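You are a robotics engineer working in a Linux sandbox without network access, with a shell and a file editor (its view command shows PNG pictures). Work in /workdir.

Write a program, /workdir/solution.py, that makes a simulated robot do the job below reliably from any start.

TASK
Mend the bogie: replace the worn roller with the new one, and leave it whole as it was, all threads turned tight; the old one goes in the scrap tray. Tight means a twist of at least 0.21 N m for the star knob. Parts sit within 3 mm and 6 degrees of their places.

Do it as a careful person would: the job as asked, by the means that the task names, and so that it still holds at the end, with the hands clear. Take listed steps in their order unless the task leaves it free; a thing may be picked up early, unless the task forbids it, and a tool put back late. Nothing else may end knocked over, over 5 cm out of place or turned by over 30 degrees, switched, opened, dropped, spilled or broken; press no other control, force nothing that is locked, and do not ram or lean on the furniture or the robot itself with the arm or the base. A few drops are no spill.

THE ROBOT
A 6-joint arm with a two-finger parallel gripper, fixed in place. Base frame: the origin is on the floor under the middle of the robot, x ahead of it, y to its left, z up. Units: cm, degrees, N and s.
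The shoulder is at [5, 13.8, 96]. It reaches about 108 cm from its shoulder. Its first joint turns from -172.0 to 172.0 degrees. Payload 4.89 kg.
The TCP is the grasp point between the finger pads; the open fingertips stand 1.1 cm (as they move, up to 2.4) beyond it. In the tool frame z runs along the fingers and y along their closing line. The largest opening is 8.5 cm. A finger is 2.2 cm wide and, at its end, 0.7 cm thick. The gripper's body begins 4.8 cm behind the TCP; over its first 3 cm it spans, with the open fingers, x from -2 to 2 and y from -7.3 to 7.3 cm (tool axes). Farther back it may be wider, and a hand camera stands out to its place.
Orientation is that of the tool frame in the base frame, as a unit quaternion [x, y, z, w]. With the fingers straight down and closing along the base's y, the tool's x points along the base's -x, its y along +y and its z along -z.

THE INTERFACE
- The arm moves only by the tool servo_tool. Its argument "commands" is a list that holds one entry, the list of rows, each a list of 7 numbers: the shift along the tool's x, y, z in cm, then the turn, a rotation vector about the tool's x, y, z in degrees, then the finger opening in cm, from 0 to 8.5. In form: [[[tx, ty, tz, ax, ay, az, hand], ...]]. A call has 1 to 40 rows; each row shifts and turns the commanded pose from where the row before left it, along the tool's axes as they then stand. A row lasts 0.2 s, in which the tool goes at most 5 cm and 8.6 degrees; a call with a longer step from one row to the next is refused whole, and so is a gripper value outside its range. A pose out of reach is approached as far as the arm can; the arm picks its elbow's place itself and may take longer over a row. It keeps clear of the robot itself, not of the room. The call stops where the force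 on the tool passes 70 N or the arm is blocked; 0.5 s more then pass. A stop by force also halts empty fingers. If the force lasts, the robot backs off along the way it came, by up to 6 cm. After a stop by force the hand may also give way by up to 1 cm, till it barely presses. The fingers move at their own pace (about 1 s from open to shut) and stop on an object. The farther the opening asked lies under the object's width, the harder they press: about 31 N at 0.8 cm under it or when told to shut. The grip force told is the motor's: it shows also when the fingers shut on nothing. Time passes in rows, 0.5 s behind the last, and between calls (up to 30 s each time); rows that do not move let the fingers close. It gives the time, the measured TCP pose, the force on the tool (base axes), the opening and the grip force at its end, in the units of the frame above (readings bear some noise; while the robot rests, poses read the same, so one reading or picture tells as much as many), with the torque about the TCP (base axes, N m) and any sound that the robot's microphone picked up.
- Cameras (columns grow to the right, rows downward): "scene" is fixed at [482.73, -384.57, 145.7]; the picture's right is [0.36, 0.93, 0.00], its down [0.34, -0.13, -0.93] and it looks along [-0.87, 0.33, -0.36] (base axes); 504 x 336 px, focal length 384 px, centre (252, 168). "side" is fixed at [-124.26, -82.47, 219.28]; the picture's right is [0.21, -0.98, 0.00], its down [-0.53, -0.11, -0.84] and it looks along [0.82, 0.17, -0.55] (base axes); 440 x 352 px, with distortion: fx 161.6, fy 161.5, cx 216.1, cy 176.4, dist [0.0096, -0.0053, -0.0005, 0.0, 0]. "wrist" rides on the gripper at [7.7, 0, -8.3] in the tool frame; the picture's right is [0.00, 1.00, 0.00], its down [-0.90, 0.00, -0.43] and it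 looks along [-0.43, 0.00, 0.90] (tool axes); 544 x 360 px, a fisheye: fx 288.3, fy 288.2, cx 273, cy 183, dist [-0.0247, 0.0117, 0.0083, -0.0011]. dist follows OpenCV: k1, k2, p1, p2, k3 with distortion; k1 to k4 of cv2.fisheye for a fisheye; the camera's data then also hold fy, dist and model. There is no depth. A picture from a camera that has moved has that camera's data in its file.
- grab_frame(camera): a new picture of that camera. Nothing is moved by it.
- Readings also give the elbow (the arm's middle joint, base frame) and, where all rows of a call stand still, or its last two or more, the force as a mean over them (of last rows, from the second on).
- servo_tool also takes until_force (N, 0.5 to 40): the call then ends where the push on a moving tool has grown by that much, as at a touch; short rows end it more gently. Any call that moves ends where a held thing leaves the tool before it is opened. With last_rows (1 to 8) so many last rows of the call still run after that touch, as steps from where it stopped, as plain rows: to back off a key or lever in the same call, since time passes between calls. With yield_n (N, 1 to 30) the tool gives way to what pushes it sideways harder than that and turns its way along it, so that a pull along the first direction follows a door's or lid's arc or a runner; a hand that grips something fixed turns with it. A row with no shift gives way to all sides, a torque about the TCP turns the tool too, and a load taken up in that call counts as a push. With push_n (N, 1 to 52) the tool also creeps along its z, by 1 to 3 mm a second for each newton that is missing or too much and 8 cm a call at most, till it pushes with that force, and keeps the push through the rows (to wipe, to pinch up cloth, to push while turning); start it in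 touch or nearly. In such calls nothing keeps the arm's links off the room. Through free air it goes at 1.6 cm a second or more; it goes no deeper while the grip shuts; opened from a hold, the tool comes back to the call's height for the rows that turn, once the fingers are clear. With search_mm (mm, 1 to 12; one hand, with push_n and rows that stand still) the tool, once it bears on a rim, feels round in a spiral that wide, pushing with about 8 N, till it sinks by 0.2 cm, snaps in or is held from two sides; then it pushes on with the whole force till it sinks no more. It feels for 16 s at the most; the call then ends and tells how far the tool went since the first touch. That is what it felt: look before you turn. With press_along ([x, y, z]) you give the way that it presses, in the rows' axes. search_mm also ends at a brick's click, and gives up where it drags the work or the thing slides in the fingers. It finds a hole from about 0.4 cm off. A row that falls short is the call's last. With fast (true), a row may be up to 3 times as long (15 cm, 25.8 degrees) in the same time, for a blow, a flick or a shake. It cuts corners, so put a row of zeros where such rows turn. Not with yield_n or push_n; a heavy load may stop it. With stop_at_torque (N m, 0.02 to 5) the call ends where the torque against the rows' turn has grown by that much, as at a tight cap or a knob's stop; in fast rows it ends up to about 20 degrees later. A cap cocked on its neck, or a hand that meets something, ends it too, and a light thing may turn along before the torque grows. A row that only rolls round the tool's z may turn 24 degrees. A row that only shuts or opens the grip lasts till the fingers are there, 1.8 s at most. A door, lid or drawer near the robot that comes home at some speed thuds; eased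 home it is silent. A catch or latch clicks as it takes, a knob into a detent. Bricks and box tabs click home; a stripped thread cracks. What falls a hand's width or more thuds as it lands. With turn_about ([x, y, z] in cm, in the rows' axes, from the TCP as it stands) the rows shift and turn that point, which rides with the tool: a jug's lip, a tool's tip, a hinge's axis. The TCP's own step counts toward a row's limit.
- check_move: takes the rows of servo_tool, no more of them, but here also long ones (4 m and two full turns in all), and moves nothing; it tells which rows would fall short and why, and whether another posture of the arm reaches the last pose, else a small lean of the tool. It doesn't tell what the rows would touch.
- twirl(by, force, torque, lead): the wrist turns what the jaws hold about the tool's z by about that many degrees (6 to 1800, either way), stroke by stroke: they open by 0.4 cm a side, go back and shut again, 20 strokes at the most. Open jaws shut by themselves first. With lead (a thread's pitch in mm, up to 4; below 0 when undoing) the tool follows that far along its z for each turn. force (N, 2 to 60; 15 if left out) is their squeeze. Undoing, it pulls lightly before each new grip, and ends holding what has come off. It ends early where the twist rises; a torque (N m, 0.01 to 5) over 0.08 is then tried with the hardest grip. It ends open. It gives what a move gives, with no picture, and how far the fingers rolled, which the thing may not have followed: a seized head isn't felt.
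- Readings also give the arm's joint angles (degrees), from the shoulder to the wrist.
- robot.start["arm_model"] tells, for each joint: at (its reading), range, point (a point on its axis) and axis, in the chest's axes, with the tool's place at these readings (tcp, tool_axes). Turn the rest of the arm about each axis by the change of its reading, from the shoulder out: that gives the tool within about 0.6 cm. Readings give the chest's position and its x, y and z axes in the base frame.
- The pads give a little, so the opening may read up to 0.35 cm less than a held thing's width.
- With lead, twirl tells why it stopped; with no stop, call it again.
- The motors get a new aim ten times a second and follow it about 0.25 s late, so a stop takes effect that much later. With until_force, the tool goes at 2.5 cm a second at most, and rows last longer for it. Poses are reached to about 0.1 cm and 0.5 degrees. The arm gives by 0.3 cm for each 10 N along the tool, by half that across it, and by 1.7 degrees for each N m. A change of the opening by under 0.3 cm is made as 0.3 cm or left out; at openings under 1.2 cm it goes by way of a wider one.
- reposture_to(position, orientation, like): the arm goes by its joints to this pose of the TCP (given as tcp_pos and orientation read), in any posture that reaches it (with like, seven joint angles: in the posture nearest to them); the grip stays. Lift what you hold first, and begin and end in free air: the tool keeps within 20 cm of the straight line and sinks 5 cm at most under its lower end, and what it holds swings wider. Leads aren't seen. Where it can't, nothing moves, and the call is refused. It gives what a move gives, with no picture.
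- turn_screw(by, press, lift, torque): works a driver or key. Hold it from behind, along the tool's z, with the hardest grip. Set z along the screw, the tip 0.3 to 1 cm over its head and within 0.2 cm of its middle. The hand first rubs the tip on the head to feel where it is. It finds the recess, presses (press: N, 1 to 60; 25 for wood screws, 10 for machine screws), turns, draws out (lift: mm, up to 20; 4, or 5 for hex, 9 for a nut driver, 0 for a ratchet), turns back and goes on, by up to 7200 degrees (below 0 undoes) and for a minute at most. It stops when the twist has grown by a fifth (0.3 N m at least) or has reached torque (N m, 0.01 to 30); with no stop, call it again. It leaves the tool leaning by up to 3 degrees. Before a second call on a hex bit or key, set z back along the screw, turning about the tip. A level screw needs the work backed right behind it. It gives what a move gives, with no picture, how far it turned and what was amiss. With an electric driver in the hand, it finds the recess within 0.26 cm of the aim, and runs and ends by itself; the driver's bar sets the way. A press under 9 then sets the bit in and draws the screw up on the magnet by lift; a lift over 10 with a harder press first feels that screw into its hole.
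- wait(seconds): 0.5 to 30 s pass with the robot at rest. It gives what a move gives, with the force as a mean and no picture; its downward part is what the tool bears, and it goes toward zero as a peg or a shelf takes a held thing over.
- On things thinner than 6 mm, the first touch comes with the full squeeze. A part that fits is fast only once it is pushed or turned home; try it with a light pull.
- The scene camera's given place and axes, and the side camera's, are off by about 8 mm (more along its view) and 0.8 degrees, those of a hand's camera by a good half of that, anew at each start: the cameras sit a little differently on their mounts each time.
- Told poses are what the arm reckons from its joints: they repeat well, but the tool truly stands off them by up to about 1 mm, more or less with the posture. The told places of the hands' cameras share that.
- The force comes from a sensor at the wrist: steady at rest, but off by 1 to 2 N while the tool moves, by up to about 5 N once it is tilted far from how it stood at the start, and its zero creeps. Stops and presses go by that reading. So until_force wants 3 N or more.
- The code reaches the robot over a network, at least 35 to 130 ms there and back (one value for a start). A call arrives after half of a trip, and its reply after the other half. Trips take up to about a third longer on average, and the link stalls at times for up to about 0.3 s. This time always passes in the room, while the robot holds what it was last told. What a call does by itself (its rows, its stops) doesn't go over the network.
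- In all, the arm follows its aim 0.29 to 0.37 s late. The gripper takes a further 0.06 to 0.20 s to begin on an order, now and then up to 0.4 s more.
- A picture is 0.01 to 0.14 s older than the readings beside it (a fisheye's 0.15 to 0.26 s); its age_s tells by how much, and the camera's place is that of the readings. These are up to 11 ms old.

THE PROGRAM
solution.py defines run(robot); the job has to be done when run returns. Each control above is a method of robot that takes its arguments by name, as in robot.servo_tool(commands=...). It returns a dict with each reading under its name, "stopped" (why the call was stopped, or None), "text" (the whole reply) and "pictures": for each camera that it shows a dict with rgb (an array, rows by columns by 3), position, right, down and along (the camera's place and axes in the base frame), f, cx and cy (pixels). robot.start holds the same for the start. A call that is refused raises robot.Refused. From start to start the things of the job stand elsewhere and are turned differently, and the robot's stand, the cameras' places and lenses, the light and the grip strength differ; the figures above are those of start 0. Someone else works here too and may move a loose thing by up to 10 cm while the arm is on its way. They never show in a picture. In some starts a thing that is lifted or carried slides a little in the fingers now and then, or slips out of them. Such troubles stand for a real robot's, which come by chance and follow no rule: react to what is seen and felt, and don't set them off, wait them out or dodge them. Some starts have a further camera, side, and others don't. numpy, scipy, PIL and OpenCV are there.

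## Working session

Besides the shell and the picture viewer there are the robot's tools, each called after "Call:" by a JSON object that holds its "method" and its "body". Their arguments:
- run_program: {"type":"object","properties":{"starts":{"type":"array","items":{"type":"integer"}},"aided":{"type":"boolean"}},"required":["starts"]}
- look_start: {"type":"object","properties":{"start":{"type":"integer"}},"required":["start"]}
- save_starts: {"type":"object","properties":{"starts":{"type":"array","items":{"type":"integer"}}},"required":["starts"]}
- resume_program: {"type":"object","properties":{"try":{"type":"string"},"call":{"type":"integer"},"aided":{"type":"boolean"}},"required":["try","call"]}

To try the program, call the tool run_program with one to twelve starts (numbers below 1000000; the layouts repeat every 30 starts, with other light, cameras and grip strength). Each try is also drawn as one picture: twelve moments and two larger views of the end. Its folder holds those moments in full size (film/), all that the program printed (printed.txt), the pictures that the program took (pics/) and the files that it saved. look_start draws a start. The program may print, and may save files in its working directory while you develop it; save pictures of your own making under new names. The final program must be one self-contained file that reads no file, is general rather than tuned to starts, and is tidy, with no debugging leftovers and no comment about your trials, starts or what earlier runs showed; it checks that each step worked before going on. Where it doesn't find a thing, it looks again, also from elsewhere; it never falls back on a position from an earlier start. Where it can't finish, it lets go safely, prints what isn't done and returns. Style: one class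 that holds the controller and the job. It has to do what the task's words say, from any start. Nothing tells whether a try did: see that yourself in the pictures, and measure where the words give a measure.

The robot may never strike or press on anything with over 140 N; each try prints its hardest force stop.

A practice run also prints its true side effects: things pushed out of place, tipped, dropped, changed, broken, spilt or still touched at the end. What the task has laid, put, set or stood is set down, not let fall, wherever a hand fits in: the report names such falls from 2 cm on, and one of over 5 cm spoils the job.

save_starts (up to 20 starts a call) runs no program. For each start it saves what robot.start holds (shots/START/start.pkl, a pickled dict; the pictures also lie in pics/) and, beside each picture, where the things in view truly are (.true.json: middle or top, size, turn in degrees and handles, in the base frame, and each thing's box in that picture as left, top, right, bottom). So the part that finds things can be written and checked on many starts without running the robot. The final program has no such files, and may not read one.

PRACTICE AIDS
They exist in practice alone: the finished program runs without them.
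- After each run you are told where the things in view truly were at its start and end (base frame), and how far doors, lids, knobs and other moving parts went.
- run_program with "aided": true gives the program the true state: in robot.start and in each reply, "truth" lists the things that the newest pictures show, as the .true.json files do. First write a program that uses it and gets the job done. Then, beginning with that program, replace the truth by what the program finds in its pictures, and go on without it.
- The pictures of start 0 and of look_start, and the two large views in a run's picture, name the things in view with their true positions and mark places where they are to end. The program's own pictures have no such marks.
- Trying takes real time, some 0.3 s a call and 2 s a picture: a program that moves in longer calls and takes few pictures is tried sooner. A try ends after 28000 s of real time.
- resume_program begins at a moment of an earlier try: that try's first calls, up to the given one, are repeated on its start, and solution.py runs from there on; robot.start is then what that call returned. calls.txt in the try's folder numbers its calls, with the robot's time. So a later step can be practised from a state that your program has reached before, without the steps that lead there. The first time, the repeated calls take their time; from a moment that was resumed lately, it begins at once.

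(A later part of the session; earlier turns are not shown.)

```bash
cd /workdir && sed -n 420,860p main.py
```

```text
                to, then = reachable(pose[:3]), Rot.from_rotvec(pose[4:], degrees=True) * fingers_down(pose[3])
                rows.append([*rot.inv().apply(to - at), *(rot.inv() * then).as_rotvec(degrees=True)])
                at, rot = to, then
        stopped = self.servo(rows + [np.zeros(6)] * (still or not rows), opening, fast=True)
        if np.linalg.norm(at - self.tcp) > 1.0:
            raise RuntimeError(f"the hand did not get where it was sent ({stopped})")

    def feel(self, z, step, force=5, over=None):
        """Moves straight up or down to a height, exactly over a place if one is given.

        True if it met something on the way."""
        into_tool = self.rot.inv().apply
        rows = [] if over is None else [[*into_tool((over - self.tcp) * [1, 1, 0]), 0, 0, 0]]
        count = int(np.clip(np.ceil(abs(z - self.tcp[2]) / step), 1, 38))
        rows += [[*into_tool(UP * (z - self.tcp[2]) / count), 0, 0, 0]] * count
        return bool(self.servo(rows, until_force=force))

    def twist(self, angle, step, opening=None, **options):
        """Turns about the tool's axis, following the thread; a positive angle screws in."""
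        count = int(np.ceil(abs(angle) / step))
        return self.servo([[0, 0, LEAD * angle / 360 / count, 0, 0, angle / count]] * count, opening, **options)

    def rise(self):
        if self.tcp[2] < self.bench + TRAVEL - 0.5:
            self.go(np.array([*self.tcp[:2], self.bench + TRAVEL]))

    def travel(self, place, yaw, height=TRAVEL, opening=None):
        """Brings the hand to a height over a place, by a way that clears the bogie, ready for a picture."""
        if not self.held:
            self.rise()
        place = np.array([*place[:2], self.bench + height])
        level = self.bench + CARRY + (self.hold["offset"][2] if self.held else 2.5)
        self.go(place, usable_yaw(yaw, place), opening=opening, still=2, level=level)

    # ---- Seeing ----

    def kind(self, name):
        return KINDS[self.things[name]["kind"]]

    def pose(self, name):
        thing = self.things[name]
        if thing["mounted"]:
            return self.seat(name), spin(self.things["base"]["yaw"])
        return thing["place"], spin(thing["yaw"])

    def look(self):
        view = dict(self.robot.grab_frame(camera="wrist")["pictures"]["wrist"])
        view["rgb"] = balance(view["rgb"])
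        view["hand"] = [self.tcp + self.rot.apply(piece) for piece in hand_solids(self.state["finger_gap"])]
        view["load"] = [solid(self.kind(self.held), *self.held_pose())] if self.held else []
        return view

    def hidden(self, view, solids=()):
        return shadow(view, [*view["hand"], *view["load"], *solids], self.mount)

    def shades_at(self, view, points):
        """The shades seen at points, and which of the points are in view."""
        uv = project(view, points, self.mount)
        seen = visible(self.hidden(view), uv)
        return {name: shade & seen for name, shade in shades(sample(view["rgb"], uv)).items()}, seen

    def spot(self, view, name, near, half):
        """Finds the best likeness of a thing standing on the bench. Gives score, place and yaw."""
        kind = self.kind(name)
        length, width = kind["core"]
        step = 0.4 if half > 40 or width > 3 else 0.25 if length else 0.1
        points = level_grid(np.array([*near[:2], self.bench + kind["height"]]), half + length, step)
        shade, seen = self.shades_at(view, points)
        prior = -0.001 * np.linalg.norm((points - near)[..., :2], axis=-1) * (half <= 40)
        prior[np.linalg.norm((points - ARM_AXIS)[..., :2], axis=-1) > REACH] = -1
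        for other, thing in self.things.items():
            if other not in (name, "tray") and self.on_bench(other) and (other == "base" or not length):
                prior[box_distance(points, thing["place"], thing["yaw"], self.kind(other)["core"]) < 1] = -1
        stencil = level_grid(np.zeros(3), np.hypot(length, width) + max(band[2] for band in kind["bands"]), step)
        best = (0.0, near, 0.0)
        for yaw in range(0, 180, 10 if half > 40 else 5) if length else [0]:
            distance = box_distance(stencil, np.zeros(3), yaw, kind["core"])
            score = 1.0
            for colour, inner, outer in kind["bands"]:
                band = ((distance >= inner) & (distance <= outer)).astype(np.float32)
                alike, in_view = (cv2.filter2D(layer.astype(np.float32), -1, band / band.sum(),
                                               borderType=cv2.BORDER_CONSTANT) for layer in (shade[colour], seen))
                score = score * np.maximum(alike, 0) / (0.3 + 0.7 * in_view)
            score = score ** (1 / len(kind["bands"])) + prior
            at = np.unravel_index(np.argmax(score), score.shape)
            if score[at] > best[0]:
                best = (float(score[at]), points[at] - kind["height"] * UP, yaw)
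        return best

    def sight(self, view, name, half=14):
        """Updates a thing's place on the bench from a view. True if it is seen there."""
        thing, kind = self.things[name], self.kind(name)
        score, place, yaw = self.spot(view, name, thing["place"], half)
        if score < 0.72:
            return False
        yaw = thing["yaw"] + wrap(yaw - thing["yaw"], 180) if kind["core"][0] else thing["yaw"]
        if "edges" in kind:
            stack = [place + spin(yaw).apply(piece) for piece in STACK] if name == "base" else []
            place, rot, _, share = fit([(view, kind["edges"], self.hidden(view, stack))], place, spin(yaw),
                                       [1, 1, 0, 0, 0, 4 * bool(kind["core"][0])], self.mount)
            if share < 0.4:
                return False
            yaw += wrap(bearing(rot.apply([1, 0, 0])) - yaw)
        thing.update(place=place, yaw=yaw)
        return True

    def locate(self, name):
        """Finds a part from right above it. True if it lies flat on the bench about where it did."""
        thing, kind = self.things[name], self.kind(name)
        for turn in (0, 0, 50):
            expected = thing["place"]
            self.travel(expected, self.grasp(name, *self.flat_pose(name))[0] + turn, opening=kind["width"] + 1.7)
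            if self.sight(self.look(), name) and np.linalg.norm(thing["place"] - expected) < 2:
                return True
        return False

    def sights_round(self, name, centre, height):
        """Looks at a place from three sides. Gives the sights that outline_score takes."""
        sights = []
        for turn in (-100, 0, 100) if self.yaw < rest_yaw(centre) else (100, 0, -100):
            yaw = bearing(centre) + turn
            self.travel(centre - 0.4 * height * heading(yaw), yaw, height, 8.5)
            view = self.look()
            self.map_mat(view)
            sights.append(self.outline_sight(name, view))
        return sights

    def outline_sight(self, name, view):
        """A view, its image of a part's rim shade, and its pixels where a known thing could pass for the part."""
        rim = self.kind(name)["rim"]
        alike = [solid(self.kind(other), *self.pose(other)) for other in self.things if other != name
                 and (self.kind(other).get("rim") == rim or self.on_bench(other) and self.kind(other)["radius"])]
        shade = cv2.GaussianBlur(shades(view["rgb"])[rim].astype(np.float32), (0, 0), 0.8)
        return view, shade, self.hidden(view, alike)

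    def blobs(self, name, sights, centre):
        """The likeliest resting places that show a part's shade from all sides and hold nothing known."""
        kind, step = self.kind(name), 0.5
        columns = level_grid(np.array([*centre[:2], self.bench]), 45, step)
        points = np.vstack([columns + z * UP for z in np.arange(0.4, 10, step)])
        alike = count = 0
        for view, shade, hidden in sights:
            uv = project(view, points, self.mount)
            seen = visible(hidden, uv)
            alike, count = alike + seen * sample(shade, uv), count + seen
        hull = (alike / np.maximum(count, 2.2)) ** 3
        shown = points[hull > 0]
        room, height = self.room(shown, name, *POSTS), shown[:, 2] - self.bench
        hull[hull > 0] *= ((room > 0.3) & (np.minimum(room, height) < kind["width"] / 2 + 0.8)
                           & (self.mat_room(shown, filled=True) > np.minimum(1.5 * (height - 1.5), 5))
                           & (np.linalg.norm((shown - ARM_AXIS)[:, :2], axis=1) < REACH))
        hull = hull.reshape(-1, *columns.shape[:2])
        hull = ndimage.gaussian_filter(hull, kind["width"] / step / 3, mode="constant").ravel()
        points, blobs = points.reshape(-1, 3), []
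        for _ in range(4):
            blobs.append(points[np.argmax(hull)])
            hull[np.linalg.norm(points - blobs[-1], axis=1) < 1.5 * kind["width"]] = 0
        return blobs

    def fit_face(self, name, views, middle, rot):
        """Fits a part that shows a face to the sky. Gives how well it fits, its middle and its turn."""
        kind, fits = self.kind(name), []
        half = kind["height"] / 2 * UP
        rot = rot if rot.apply(UP)[2] > 0 else rot * fingers_down(0)
        sights = [(view, kind["edges"], self.hidden(view)) for view in views]
        for start in (rot, spin(bearing(rot.apply([1, 0, 0])))):
            for sink in (0, 0.35):
                place, turn = middle + rot.apply(half) - sink * UP - start.apply(2 * half), start
                for span in (5, 2):
                    place, turn, _, share = fit(sights, place, turn, [0.5, 0.5, 0.5, 15, 15, 3 * bool(kind["core"][0])],
                                                self.mount, span=span)
                fits.append((share, place + turn.apply(half), turn))
        share, middle, rot = best_of(fits)
        face, likeness = level_grid(half, 8, 0.2).reshape(-1, 3), 1.0
        distance = box_distance(face, np.zeros(3), 0, kind["core"])
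        for colour, inner, outer in kind["bands"][:2]:
            band = middle + rot.apply(face[(distance >= inner) & (distance <= outer)])[None]
            found = [self.shades_at(view, band) for view in views]
            likeness *= sum(shade[colour].sum() for shade, _ in found) / (sum(seen.sum() for _, seen in found) + 1)
        return np.sqrt(share * np.sqrt(likeness)), middle, rot

    def fit_outline(self, name, sights, guess, on_side):
        """Fits a part's outline near a guess by a narrowing random search. Gives score, middle and turn."""
        kind, rng = self.kind(name), np.random.default_rng(0)
        size = kind["core"][0] + kind["radius"]
        middles, rots = guess + rng.normal(0, 0.3 * size, (3000, 3)), Rot.random(3000, rng)
        for spread in np.geomspace(0.4, 0.025, 12) * np.sqrt(size):
            scores = outline_score(sights, kind, middles, rots, self.mount, np.clip(1.5 * spread, 0.18, 0.5))
            scores[(self.room(middles, name, *POSTS) < 0.2) | (lies_on_side(rots) != on_side)] = -1
            best = np.argsort(-scores)[:30]
            score, middle, rot = scores[best].mean(), middles[best[0]], rots[best[0]]
            parents = np.repeat(best, 20)
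            middles = middles[parents] + rng.normal(0, spread / 2, (len(parents), 3))
            rots = Rot.from_rotvec(rng.normal(0, spread / size, (len(parents), 3))) * rots[parents]
        if on_side:
            return 0.7 * score, middle, rot
        quality, middle, rot = self.fit_face(name, [sight[0] for sight in sights], middle, rot)
        return quality * score, middle, rot

    def best_pose(self, name, sights, guesses):
        """The likeliest pose of a part, on its post or near one of the guesses. Gives score, middle and turn."""
        middle, rot = self.seated_pose(name)
        quality, found, rot = self.fit_face(name, [sight[0] for sight in sights], middle, rot)
        finds = [self.fit_outline(name, sights, guess, on_side) for guess in guesses for on_side in (False, True)]
        return best_of([*finds, (quality - 0.15 - np.linalg.norm((found - middle)[:2]) / 5, found, rot)])

    def search(self, name):
        """Looks for a part wherever and however it lies. Gives the best likeness: score, middle and turn."""
        last, finds = self.things[name]["place"], []
        stations = [(last, 18), (last, 34), (self.seat(name), 18)]
        stations += [(62 * heading(turn), 34) for turn in (45, 75, 105)]
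        for centre, height in stations:
            sights = self.sights_round(name, centre, height)
            score, middle, rot = self.best_pose(name, sights, self.blobs(name, sights, centre))
            if score > 0.3 and (height > 18 or np.linalg.norm((middle - centre)[:2]) > 6):
                score, middle, rot = self.best_pose(name, self.sights_round(name, middle, 18), [middle])
            finds.append((score, middle, rot))
            if score > 0.5:
                break
        return best_of(finds)

    def track_base(self, view):
        """Refits the base, which stands loose. True if it is about where it was."""
        base = self.things["base"]
        place, rot = base["place"], spin(base["yaw"])
        hidden = self.hidden(view, [place + rot.apply(piece) for piece in STACK])
        place, rot, _, share = fit([(view, KINDS["base"]["edges"], hidden)], place, rot,
                                   [1, 1, 0, 0, 0, 3], self.mount, span=8)
        if share < 0.6:
            return False
        base.update(place=place, yaw=base["yaw"] + wrap(bearing(rot.apply([1, 0, 0])) - base["yaw"]))
        return True

    def work_yaw(self, name):
        """The hand's yaw over a part's seat: along the bogie, with the camera over one of its ends."""
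        return usable_yaw(self.things["base"]["yaw"] + 180 * (self.things[name]["end"] > 0), self.seat(name))

    def hover(self, name, height, opening=None):
        """Brings the hand over a part's seat, refits the base and gives the view from there."""
        for _ in range(4):
            seat, yaw = self.seat(name), self.work_yaw(name)
            if np.linalg.norm((seat - self.tcp)[:2]) > 1 or abs(yaw - self.yaw) > 20:
                self.travel(seat, yaw, height, opening)
            else:
                self.go(np.array([*seat[:2], self.bench + height]), yaw, opening=opening, still=2)
            view = self.look()
            if not self.track_base(view):
                self.find("base")
            elif np.linalg.norm(self.seat(name) - seat) < 0.6:
                return view
        raise RuntimeError("the bogie can't be made out")

    def find(self, name):
        """Finds the bogie or the tray again from high above. Gives the view that shows it."""
        centre = self.things[name]["place"]
        outward = bearing(centre)
        for turn, height in ((0, 16 if self.held else 27), (60, 27), (-60, 27), (0, 36)):
            self.travel(centre - 4 * heading(outward), outward + turn, height)
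            view = self.look()
            if self.sight(view, name, 20):
                return view
        raise RuntimeError(f"the {name} is nowhere to be seen")

    def seat(self, name):
        base = self.things["base"]
        return base["place"] + self.things[name]["post"] * POST_X * heading(base["yaw"]) + self.kind(name)["seat"] * UP

    # ---- Getting to know the bench ----

    def survey(self):
        """Looks round from above until the bogie, the new roller and the tray are found."""
        wanted = {"base": "base", "tray": "tray", "new roller": "roller"}
        self.things = {name: dict(kind=kind, place=None, yaw=0.0, mounted=False) for name, kind in wanted.items()}
        best = dict.fromkeys(wanted, (0.0, None, 0.0))
        self.mat = False
        self.go(np.array([*self.tcp[:2], max(self.tcp[2], self.bench + 34)]), opening=8.5)
        first = (38, 64, 90) if bearing(self.tcp) < 64 else (90, 64, 38)
        stations = [(54, turn) for turn in first] + [(68, turn) for turn in (105, 80, 55, 30)]
        stations += [(42, turn) for turn in (10, 40, 70, 100, 130)]
        for count, (radius, turn) in enumerate(stations, 1):
            self.travel(radius * heading(turn), turn, 36)
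            view = self.look()
            self.map_mat(view)
            for name in wanted:
                best[name] = best_of([best[name], self.spot(view, name, (radius + 12) * heading(turn), 45)])
            if count >= len(first) and min(find[0] for find in best.values()) > 0.78:
                break
        for name, (score, place, yaw) in best.items():
            if score < 0.65:
                raise RuntimeError(f"the {name} is nowhere to be seen")
            self.things[name].update(place=place, yaw=yaw)
            kind = self.kind(name)
            self.mat |= box_distance(MAP, place, yaw, kind["core"]) < kind["radius"] + 3

    def map_mat(self, view):
        self.mat |= ndimage.median_filter(self.shades_at(view, MAP + self.bench * UP)[0]["mat"], 3)

    def on_bench(self, name):
        return name != self.held and self.things[name]["place"] is not None and not self.things[name]["mounted"]

    def mat_room(self, points, filled=False):
        """Signed distance from points to where the mat ends or something unknown stands on it."""
        mat = ndimage.binary_fill_holes(self.mat) if filled else self.mat
        distance = MAP_STEP * (ndimage.distance_transform_edt(mat) - ndimage.distance_transform_edt(~mat))
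        cells = (np.moveaxis(points[..., 1::-1], -1, 0) + MAP_HALF) / MAP_STEP
        return ndimage.map_coordinates(distance, cells, order=1)

    def room(self, points, *ignore):
        """Signed distance from points to the nearest known thing."""
        room = np.inf
        for name in self.things:
            if name not in (self.held, *ignore):
                kind, (place, rot) = self.kind(name), self.pose(name)
                across = box_distance(points, place, bearing(rot.apply([1, 0, 0])), kind["core"]) - kind["radius"]
                beyond = np.abs(points[..., 2] - place[2] - kind["height"] / 2) - kind["height"] / 2
                room = np.minimum(room, np.maximum(np.abs(across) - 0.3 if name == "tray" else across, beyond))
        return room

    def elbow_room(self, points, name):
        """Signed distance from points to all but one part; what is unknown is taken to slope back."""
        return np.minimum(self.room(points, name), self.mat_room(points) + 0.4 * (points[..., 2] - self.bench))

    def clearance(self, points):
        """Distance over the bench from points to what a part had better not be set down by."""
        room = self.mat_room(points)
        for name, thing in self.things.items():
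            if self.on_bench(name):
                kind = self.kind(name)
                distance = box_distance(points, thing["place"], thing["yaw"], kind["core"]) - kind["radius"]
                room = np.minimum(room, distance + (0 if name in ("base", "tray") else 3.5))
        return room

    def free_place(self, yaw, half_length):
        """A roomy place near the bogie for something of that half length. Gives the room there and the place."""
        base = self.things["base"]["place"]
        points = level_grid(base, 45, 1.0)
        stations = np.linspace(-half_length, half_length, 2 * int(half_length / 4) + 1)
        room = np.min([self.clearance(points + along * heading(yaw)) for along in stations], axis=0)
        radius = np.linalg.norm(points[..., :2], axis=-1)
        cost = (np.linalg.norm(points - base, axis=-1) + 8 * np.maximum(10 - room, 0)
                + 3 * np.maximum(np.abs(radius - 64) - 17, 0))
        at = np.unravel_index(np.argmin(cost), cost.shape)
        return room[at], points[at]

    def over_free_place(self, yaw, half_length=0.0):
        """Brings the hand over a free place and sees that it is bare."""
        for _ in range(5):
            room, place = self.free_place(yaw, half_length)
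            if room < 6:
                break
            self.travel(place - 3 * heading(yaw), yaw)
            points = level_grid(place, half_length + 4, 0.25)
            shade, _ = self.shades_at(self.look(), points)
            taken = ndimage.binary_opening(shade["thing"], iterations=2)
            taken &= box_distance(points, place, yaw, (half_length, 0)) < 4
            if not taken.any():
                return place
            cells = np.round((points[taken][:, 1::-1] + MAP_HALF) / MAP_STEP).astype(int)
            self.mat[tuple(cells.T)] = False
        raise RuntimeError("there is no bare place on the bench")

    def touch_bench(self):
        place = self.over_free_place(self.yaw)
        tip = tip_length(2.4)
        self.go(place + (tip + 4) * UP, opening=2.4)
        if not self.feel(self.bench + tip - 4, 0.3):
            raise RuntimeError("the bench is not where it seemed to be")
        self.go(self.tcp + 0.5 * UP)
        self.feel(self.tcp[2] - 1.5, 0.1, 4)
        self.bench = self.tcp[2] - tip
        for thing in self.things.values():
            thing["place"][2] = self.bench

    def calibrate(self):
        """Fits the camera's mount and the bogie's pose to views from four sides; finds the worn end."""
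        base = self.things["base"]
        for _ in range(3):
            views = []
            turns = [(135, 24), (45, 18), (-45, 18), (-135, 24)]
            for turn, height in turns if self.yaw > rest_yaw(base["place"]) else turns[::-1]:
                yaw = rest_yaw(base["place"]) + turn
                aside = heading(yaw + 90)
                self.travel(base["place"] - 5 * np.sign(aside @ base["place"]) * aside, yaw, height, 8.5)
                views.append(self.look())
                if len(views) == 1 and not self.sight(views[0], "base", 12):
                    break
            else:
                place, rot, mount = base["place"], spin(base["yaw"]), np.zeros(6)
                for span in (12, 3):
                    stack = [place + rot.apply(piece) for piece in STACK]
                    sights = [(view, KNOB_DISCS, shadow(view, view["hand"], mount)) for view in views]
                    sights += [(view, KINDS["base"]["edges"], shadow(view, view["hand"] + stack, mount))
                               for view in views]
                    place, rot, mount, share = fit(sights, place, rot, [2, 2, 0, 0, 0, 5], mount,
                                                   [0.5, 0.5, 0.5, 0.01, 0.01, 0.01], span)
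                if share > 0.92:
                    self.mount = mount
                    base.update(place=place, yaw=bearing(rot.apply([1, 0, 0])))
                    return self.find_worn_end(views)
            self.find("base")
        raise RuntimeError("the bogie can't be measured")

    def find_worn_end(self, views):
        """Turns the base's yaw so that it points to the roller that isn't orange."""
        base = self.things["base"]
        orange = []
        for side in (1, -1):
            tread = base["place"] + side * POST_X * heading(base["yaw"]) + ring(2.5, 5, 60)[None, :, :3]
            orange.append(np.mean([self.shades_at(view, tread)[0]["orange"].mean() for view in views]))
        if max(orange) < 0.1 or min(orange) > 0.5 * max(orange):
            raise RuntimeError("the worn roller can't be told from the good one")
        if orange[0] > orange[1]:
            base["yaw"] += 180
        near_end = 1 if abs(wrap(base["yaw"] - rest_yaw(base["place"]))) > 90 else -1
        parts = [("first knob", "knob", -1), ("second knob", "knob", 1), ("plate", "plate", 0),
                 ("other spacer", "spacer", -1), ("spacer", "spacer", 1),
                 ("good roller", "roller", -1), ("worn roller", "worn", 1)]
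        for name, kind, post in parts + [(name, "post", post) for name, post in POSTS.items()]:
            self.things[name] = dict(kind=kind, place=None, yaw=0.0, post=post, end=post or near_end,
                                     mounted=True, astray=False, raised=0.0)
        self.things["new roller"].update(post=1, end=1, astray=False)

    # ---- Holding ----

    def held_pose(self):
        return self.tcp + self.rot.apply(self.hold["offset"]), self.rot * self.hold["turn"]

    def fit_held(self, view, offset, turn):
        """Fits the held part, starting from a pose in the tool frame.

        Gives its top and its turn in that frame, and the share of its edges that fit."""
        kind = self.kind(self.held)
        sights = [(view, kind["edges"], shadow(view, view["hand"], self.mount))]
        place, rot = self.tcp + self.rot.apply(offset), self.rot * turn
        for _ in range(2):
            place, rot, _, share = fit(sights, place, rot, [1, 0.3, 1, 1, 10, 2 * bool(kind["core"][0])],
                                       self.mount, span=3)
        return self.rot.inv().apply(place + rot.apply(kind["height"] * UP) - self.tcp), self.rot.inv() * rot, share

    def note_hold(self, name, bottom):
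        """Measures how a part lies in the fingers while it still rests level at a known height."""
```

```bash
cd /workdir && sed -n 860,1293p main.py
```

```text
        """Measures how a part lies in the fingers while it still rests level at a known height."""
        kind = self.kind(name)
        view = self.look()
        place, rot = np.array([*self.tcp[:2], bottom]), spin(self.yaw)
        place, rot, _, _ = fit([(view, kind["edges"], shadow(view, view["hand"], self.mount))], place, rot,
                               [0.5, 0.3, 0, 0, 0, 2 * bool(kind["core"][0])], self.mount, span=8)
        self.held = name
        offset, turn = self.rot.inv().apply(place - self.tcp), self.rot.inv() * rot
        seen_top, seen_turn, _ = self.fit_held(view, offset, turn)
        self.hold = dict(offset=offset, turn=turn, taken_offset=offset, taken_turn=turn,
                         seen_top=seen_top, seen_turn=seen_turn)

    def check_hold(self, view):
        """Follows a part that has slid in the fingers. True if it still lies well enough to be fitted."""
        hold, kind = self.hold, self.kind(self.held)
        fits = [self.fit_held(view, hold["taken_offset"] + [0, 0, slide], hold["taken_turn"])
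                for slide in (0, 0.3, -0.3, 0.6)]
        top, turn, share = max(fits, key=lambda found: found[2] - 0.2 * np.linalg.norm(found[0] - hold["seen_top"]))
        if share < 0.4:
            return False
        slide, tilt = top - hold["seen_top"], (turn * hold["seen_turn"].inv()).as_rotvec(degrees=True)
        ray = top - self.rot.inv().apply(view["position"] - self.tcp)
        ray /= np.linalg.norm(ray)
        if abs(np.cross(ray, slide)[1]) < 0.05 and abs(ray @ slide) < 0.4:
            slide -= ray * (ray @ slide)    # depth is the least certain, and a true slide shows across it
        hold.update(offset=hold["taken_offset"] + slide, turn=spin(tilt[2]) * hold["taken_turn"])
        return np.linalg.norm(tilt[:2]) < kind["tilt"] and slide[2] < 0.6 * (kind["height"] - kind["grip"])

    def part_with(self):
        """Notes that the held part has left the fingers: onto its post if it was over it, else hereabouts."""
        name, (place, rot) = self.held, self.held_pose()
        self.things[name].update(place=np.array([*place[:2], self.bench]), yaw=bearing(rot.apply([1, 0, 0])),
                                 mounted=np.linalg.norm((place - self.seat(name))[:2]) < 0.5, astray=False)
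        self.held = None

    def release(self):
        opening = self.kind(self.held)["width"] + 1.6
        self.part_with()
        self.grip(opening)

    def reach_for(self, name, place, yaw, width=None, leeway=0.25):
        """Lowers the open fingers round a part. True unless they met something more than leeway early."""
        kind = self.kind(name)
        width = width or kind["width"]
        z = place[2] + kind["grip"] + tip_length(width)
        if np.linalg.norm((place - self.tcp)[:2]) > 0.5 or abs(yaw - self.yaw) > 0.5 or self.opening != width + 1.7:
            self.go(np.array([*place[:2], self.tcp[2]]), usable_yaw(yaw, place), opening=width + 1.7)
        return not self.feel(z, 0.5, over=place) or self.tcp[2] < z + leeway

    def expect_grip(self, name):
        if self.state["gripper_force"] < 5 or not -0.4 < self.state["finger_gap"] - self.kind(name)["width"] < 0.25:
            raise RuntimeError("the fingers did not close on it")

    def close_on(self, name, bottom):
        self.grip(self.kind(name)["width"] - 1.1)
        self.expect_grip(name)
        self.note_hold(name, bottom)

    def flat_pose(self, name):
        thing = self.things[name]
        return thing["place"] + self.kind(name)["height"] / 2 * UP, spin(thing["yaw"])

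    def seated_pose(self, name):
        """The middle and turn of a part that has been let go on its post; a knob stays on top of the thread."""
        height = self.kind(name)["height"] / 2 + THREAD * (self.things[name]["kind"] == "knob")
        return self.seat(name) + height * UP, spin(self.things["base"]["yaw"])

    def grasp(self, name, middle, rot):
        """The hand's yaw that suits a loose part best. Also gives the part's width and the hand's room there."""
        kind = self.kind(name)
        yaws = rest_yaw(middle) + np.arange(-160, 161, 2.0)
        widths = extent(kind, rot, np.array([heading(yaw + 90) for yaw in yaws]))
        skew = widths - ndimage.minimum_filter1d(widths, 21)
        hands = np.array([middle + (kind["grip"] - kind["height"] / 2 + tip_length(width) + 0.35) * UP
                          + fingers_down(yaw).apply(hand_points(width + 1.7)) for yaw, width in zip(yaws, widths)])
        room = self.elbow_room(hands, name).min(axis=1)
        merit = (3 * np.minimum(room, 2) - 5 * skew
                 - 20 * np.maximum(widths - kind["width"] - 0.3, 0) - 2 * (widths < 0.8 * kind["width"])
                 - 0.002 * np.abs(wrap(yaws - self.things[name]["yaw"]) if kind["core"][0] else yaws - self.yaw))
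        best = np.argmax(merit)
        return yaws[best], widths[best], room[best]

    def reach_for_loose(self, name, middle, rot):
        """Lowers the open fingers round a loose part; one that is hemmed in is dragged clear."""
        kind = self.kind(name)
        yaw, width, room = self.grasp(name, middle, rot)
        half = extent(kind, rot, UP) / 2
        depth = min(half, 1.6)
        if self.reach_for(name, middle - depth * UP, yaw, width, max(depth - kind["height"] / 2, 0.25)):
            return
        if room < 0.6:
            self.drag(name, middle - (half - 0.3) * UP, middle[2] + half)
        raise RuntimeError("the fingers met something on the way down")

    def drag(self, name, foot, top):
        """Draws a part away from its neighbours with the fingertips on its top, unless something covers it."""
        ways = np.arange(0, 360, 15)
        way = ways[np.argmax(self.elbow_room(foot + 3 * np.array([heading(way) for way in ways]), name))]
        self.travel(foot + 0.5 * heading(way), way + 180, opening=1.5)
        if self.feel(foot[2] + tip_length(1.5), 0.5) and self.tcp[2] < top + tip_length(1.5) + 1:
            self.servo([np.zeros(6)] * 3 + [[*self.rot.inv().apply(0.3 * heading(way)), 0, 0, 0]] * 10, push_n=7)

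    def lower(self, place, yaw):
        """Carries the held part to a place and lowers it until it rests there."""
        low = place[2] + self.hold["offset"][2]
        self.travel(place, yaw, low + 3.6 - self.bench)
        self.feel(low + 1.2, 0.5) or self.feel(low - 3, 0.15, 4)
        if self.tcp[2] > low + 1.4:
            raise RuntimeError("something is in the way")

    def park(self, name):
        """Takes a part, unless it is in the hand, and sets it down at a bare place."""
        half_length, yaw = self.kind(name)["core"][0], self.work_yaw(name)
        place = self.over_free_place(yaw, half_length)
        if not self.held:
            self.take(name)
        self.lower(place, yaw if half_length else rest_yaw(place) + np.clip(self.yaw - rest_yaw(self.tcp), -140, 140))
        self.release()
        self.track_down(name)
        if self.things[name]["mounted"]:
            raise RuntimeError("it is still on its post")

    # ---- Recovering a part that has fallen ----

    def turning_place(self):
        """A bare place and a yaw at which the hand can lean far to both sides."""
        yaws = rest_yaw(self.things["base"]["place"]) + np.array([90, 70, 110, 50])
        yaw = max(yaws, key=lambda yaw: min(self.free_place(yaw, 16)[0], 8))
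        return self.over_free_place(yaw, 16) - 4 * heading(yaw), yaw

    def roll_over(self, name, place, yaw, quarters):
        """Sets the held round part down and rolls it over, a quarter turn at a time, between the fingers."""
        kind = self.kind(name)
        self.lower(place, yaw)

        def leaning(angle, height):
            lean = angle * heading(yaw + 90)
            back = Rot.from_rotvec(lean, degrees=True).apply(UP)
            return place + height * UP + back * (tip_length(kind["width"]) - 0.05), lean

        self.part_with()
        for height in [kind["height"] / 2, kind["radius"]][-quarters:]:
            tcp, lean = leaning(-35, height)
            self.go(tcp + 0.5 * UP, lean=lean, opening=kind["width"] + 1)
            self.feel(tcp[2], 0.15, 4)
            self.grip(kind["width"] - 1.1)
            self.expect_grip(name)
            tcp, lean = leaning(55, kind["radius"] + 1.5)
            self.go(tcp, lean=lean, level=tcp[2] + 0.5)
            self.feel(leaning(55, 0.3)[0][2], 0.2, 4)
        self.grip(kind["width"] + 1.6)

    def rescue(self, name, middle, rot):
        """Takes a part as it lies and lays it down flat at a bare place."""
        kind = self.kind(name)
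        rolls = not kind["core"][0] and lies_on_side(rot)
        place, yaw = self.turning_place() if rolls else (self.over_free_place(self.yaw, kind["core"][0]), self.yaw)
        self.travel(middle, self.grasp(name, middle, rot)[0])
        self.reach_for_loose(name, middle, rot)
        self.grip(0.0)
        if self.state["finger_gap"] < 0.5 * kind["height"]:
            raise RuntimeError("the fingers did not close on it")
        by_faces = self.state["finger_gap"] < 0.7 * kind["width"]
        self.held = name
        self.hold = dict(offset=UP * (self.tcp[2] - middle[2] + extent(kind, rot, UP) / 2 + by_faces),
                         turn=self.rot.inv() * spin(self.yaw))
        self.draw_off()
        if rolls and not by_faces:
            return self.roll_over(name, place, yaw, 1)
        self.lower(place, yaw)
        self.release()
        if by_faces:    # it stands on edge: a fingertip tips it over
            self.go(place + (0.7 * kind["width"] + tip_length(self.opening)) * UP)
            self.go(self.tcp + kind["width"] * heading(yaw + 90))

    def retrieve(self, name):
        """Finds a part that has gone astray. It ends either on its post or flat on the bench."""
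        thing, kind = self.things[name], self.kind(name)
        for _ in range(4):
            score, middle, rot = self.search(name)
            if score < 0.35:    # it is hardest to see at its post, so feel for it there
                middle, rot = self.seated_pose(name)
            bottom = middle - kind["height"] / 2 * UP
            off_seat, level = bottom - self.seat(name), rot.apply(UP)[2] > 0.98
            thing.update(place=np.array([*middle[:2], self.bench]), raised=np.clip(off_seat[2], 0, THREAD),
                         yaw=thing["yaw"] + wrap(bearing(rot.apply([1, 0, 0])) - thing["yaw"], 180),
                         mounted=level and name != "plate" and np.linalg.norm(off_seat[:2]) < 0.6)
            if thing["mounted"] or level and bottom[2] < self.bench + 0.25:
                return
            self.rescue(name, middle, rot)
        raise RuntimeError("it can't be laid flat")

    # ---- Taking apart ----

    def draw_off(self):
        """Draws the held part up until it is clear of its post."""
        thing = self.things[self.held]
        thing["mounted"] = self.feel(self.bench + STUD_TOP + 0.9 + self.hold["offset"][2], 0.5, 9)
        if thing["mounted"]:
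            raise RuntimeError("it sticks on its post")

    def lift_off(self, name):
        """Takes a loose part off its post."""
        self.hover(name, 13, self.kind(name)["width"] + 1.7)
        seat = self.seat(name)
        if not self.reach_for(name, seat, self.work_yaw(name)):
            raise RuntimeError("the fingers met something on the way down")
        self.close_on(name, seat[2])
        self.draw_off()

    def threaded(self):
        """Pulls lightly at the knob in the fingers. True if its thread holds it."""
        return self.feel(self.tcp[2] + 0.5, 0.1, 5)

    def unscrew(self, name):
        """Undoes a knob stroke by stroke, and ends holding it."""
        thing, kind = self.things[name], self.kind(name)
        depth = kind["grip"] + tip_length(kind["width"])
        self.hover(name, 14, kind["width"] + 1.7)
        seat = self.seat(name)
        start_yaw = rest_yaw(seat) - WRIST_END
        if not self.reach_for(name, seat + thing["raised"] * UP, start_yaw):
            raise RuntimeError("the fingers met something on the way down")
        for _ in range(12):
            self.twist(-2 * WRIST_END, 24, kind["width"] - 1)
            self.expect_grip(name)
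            thing["raised"] = min(thing["raised"] + STROKE, THREAD)
            if thing["raised"] > 0.6 * THREAD and not self.threaded():
                thing["mounted"] = False
                return self.note_hold(name, self.tcp[2] - depth)
            self.go(seat + (thing["raised"] + depth) * UP, start_yaw, opening=kind["width"] + 1)
        raise RuntimeError("it does not come off")

    def scrap(self, name):
        """Sets the worn roller down in the tray, and sees that it lies there."""
        tray = self.things["tray"]
        self.take(name)
        self.find("tray")
        along, across = heading(tray["yaw"]), heading(tray["yaw"] + 90)
        place = tray["place"] + 0.4 * UP
        if reaching_lean(place + TRAVEL * UP).any():
            place -= 1.2 * along * np.sign(along @ place) + 1.2 * across * np.sign(across @ place)
        rest = rest_yaw(place)
        self.lower(place, rest + wrap(tray["yaw"] + 90 - rest, 180))
        self.release()
        seen = self.sight(self.find("tray"), name)
        if not seen or box_distance(self.things[name]["place"], tray["place"], tray["yaw"], KINDS["tray"]["core"]) > -1:
            raise RuntimeError("it does not lie in the tray")

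    # ---- Putting together ----

    def line_up(self, name):
        """Brings the held part over its post, just clear of the stud. Gives the TCP's place with it seated."""
        if not self.check_hold(self.hover(name, STUD_TOP + 0.9 + self.hold["offset"][2])):
            raise RuntimeError("it has shifted in the fingers")
        yaw = self.yaw
        if self.things[name]["kind"] == "knob":
            yaw = rest_yaw(self.tcp) + WRIST_END
        elif self.things[name]["kind"] == "plate":
            yaw += wrap(self.things["base"]["yaw"] - bearing(self.held_pose()[1].apply([1, 0, 0])), 180)
        if abs(yaw - self.yaw) > 0.5:
            self.go(self.tcp, yaw)
        return self.seat(name) - self.rot.apply(self.hold["offset"])

    def seated(self, name):
        """Sees whether the held part is at its seat."""
        return self.track_base(self.look()) and np.linalg.norm(self.held_pose()[0] - self.seat(name)) < 0.35

    def put_on(self, name):
        """Takes a part and slides it down its post to its seat."""
        self.take(name)
        for _ in range(3):
            home = self.line_up(name)
            self.feel(home[2] - 0.5, 0.2, 6, over=home)
            if self.tcp[2] > home[2] + 0.2:
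                self.feel(home[2] - 0.5, 0.15, 14)
            for _ in range(2):
                if self.tcp[2] > home[2] + 0.6:
                    self.servo([np.zeros(6)] * 2, push_n=10, search_mm=3)
            if self.seated(name):
                return self.release()
            self.draw_off()
        raise RuntimeError("it does not go onto its post")

    def start_thread(self, name):
        """Sets the held knob on its stud and turns it till the thread holds it."""
        for attempt in range(4):
            home = self.line_up(name)
            if not self.feel(home[2] + THREAD - 0.5, 0.12, 4, over=home):
                self.draw_off()
                self.roll_over(name, *self.turning_place(), 2)
                raise RuntimeError("it was upside down")
            if attempt > 1:
                self.servo([np.zeros(6)] * 2, push_n=5, search_mm=2)
            self.twist(2 * WRIST_END, 8.5, push_n=3, stop_at_torque=0.15,
                       turn_about=[*map(float, self.hold["offset"][:2]), 0.0])
            if self.threaded():
                return
            self.draw_off()
        raise RuntimeError("its thread does not take")

    def screw_on(self, name):
        """Takes a knob, starts it on its thread, runs it home stroke by stroke and tightens it."""
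        thing, kind = self.things[name], self.kind(name)
        self.take(name)
        self.start_thread(name)
        self.held = None
        thing.update(mounted=True, raised=THREAD - STROKE)
        seat = self.seat(name)
        centre, start_yaw = seat + (kind["grip"] + tip_length(kind["width"])) * UP, rest_yaw(seat) + WRIST_END
        for _ in range(12):
            self.go(centre + thing["raised"] * UP, start_yaw, opening=kind["width"] + 1)
            step = 24 if thing["raised"] > STROKE + 0.15 else 10
            stopped = self.twist(2 * WRIST_END, step, kind["width"] - 1, stop_at_torque=0.12)
            self.expect_grip(name)
            thing["raised"] = max(thing["raised"] - LEAD * (start_yaw - self.yaw) / 360, 0)
            if stopped and thing["raised"] < 0.35 and self.tighten(name, centre):
                return thing.update(raised=0.0, astray=False)
        raise RuntimeError("it does not run home")

    def tighten(self, name, centre):
        """Turns a knob on in small steps, reading the twist at rest. True if it has become tight."""
        width = self.kind(name)["width"]
        self.go(centre, max(self.yaw, rest_yaw(centre) - 60), opening=width + 1, still=2)
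        zero = self.state["torque"][2]
        twist = 0.0
        for _ in range(16):
            self.servo([[0, 0, 0, 0, 0, 5 if twist < 0.18 else 2.5], np.zeros(6)], width - 1.5)
            twist = max(twist, self.state["torque"][2] - zero)
            if twist >= TWIST_AIM:
                break
        self.grip(width + 1.6)
        print(f"{name}: turned with {twist:.2f} N m")
        return twist >= TWIST_LEAST

    # ---- The job ----

    def track_down(self, name):
        """Makes sure of where a part is: on its post or flat on the bench."""
        thing = self.things[name]
        if thing["astray"] or not (thing["mounted"] or self.locate(name)):
            self.retrieve(name)

    def take(self, name):
        thing = self.things[name]
        self.track_down(name)
        thing["astray"] = thing["place"] is not None    # until it is next laid down, should this fail
        if not thing["mounted"]:
            self.reach_for_loose(name, *self.flat_pose(name))
            self.close_on(name, self.bench)
        elif thing["kind"] == "knob":
            self.unscrew(name)
        else:
            self.lift_off(name)

    def let_go(self):
        """Leaves the hand empty and clear of the bench, with a held part set down."""
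        if self.held and self.things[self.held]["mounted"]:
            self.feel(self.seat(self.held)[2] + self.hold["offset"][2], 0.3, 6)
            self.release()
        elif self.held:
            self.park(self.held)
        self.grip(max(self.opening, min(self.state["finger_gap"] + 1.5, 8.5)))
        self.rise()

    def withdraw(self):
        """Lifts the hand clear at the end. A part that is still held is first set down where it is."""
        if self.held:
            self.feel(self.bench + self.hold["offset"][2] - 1, 0.5)
            self.release()
        self.rise()
        self.go(self.tcp + 10 * UP)

    def attempt(self, step, name):
        """Does one step with a part; after a mishap the part is found and taken anew. True if it is done."""
        if self.done.get(name) == step:
            return True
        self.done[name] = None
        for count in range(8):
            try:
                if count:
                    self.let_go()
                step(name)
                self.done[name] = step
                return True
            except (RuntimeError, self.robot.Refused) as trouble:
                print(f"{name}: {trouble}")
        self.let_go()
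        return False

    def take_apart(self, steps):
        """Takes parts off in their order. False if one does not come off.

        One that is lost on the way is sought again when the others, which may hide it, are off too."""
        return all(self.attempt(step, name) or self.things[name]["place"] is not None for step, name in 2 * steps)

    def put_together(self, steps):
        """Fits parts in their order. False if one does not go on."""
        return all(self.attempt(step, name) for step, name in steps)

    def prepare(self):
        """Gets to know the bench and the bogie. True if that is done."""
        for _ in range(3):
            try:
                self.survey()
                self.touch_bench()
                self.calibrate()
                return True
            except RuntimeError as trouble:
                print(f"Looking round: {trouble}")
        return False

    def mend(self):
        uncover = [(self.park, "first knob"), (self.park, "second knob"), (self.park, "plate")]
        remove = [(self.park, "spacer"), (self.scrap, "worn roller")]
        refit = [(self.put_on, "new roller"), (self.put_on, "spacer"), (self.put_on, "plate"),
                 (self.screw_on, "second knob"), (self.screw_on, "first knob")]
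        try:
            if self.prepare() and self.take_apart(uncover + remove) and not self.put_together(refit):
                if self.done.get("plate") == self.put_on and self.take_apart(uncover):    # a knob may lie under it
                    self.put_together(refit)
        except (RuntimeError, self.robot.Refused) as trouble:
            print(f"Stopped: {trouble}")
        try:
            self.withdraw()
        except (RuntimeError, self.robot.Refused) as trouble:
            print(f"Withdrawing: {trouble}")
        undone = [f"{step.__name__.replace('_', ' ')} the {name}" for step, name in remove[-1:] + refit
                  if self.done.get(name) != step]
        print(f"Not done: {'; '.join(undone)}." if undone else "The bogie is mended.")


def run(robot):
    Mender(robot).mend()
```

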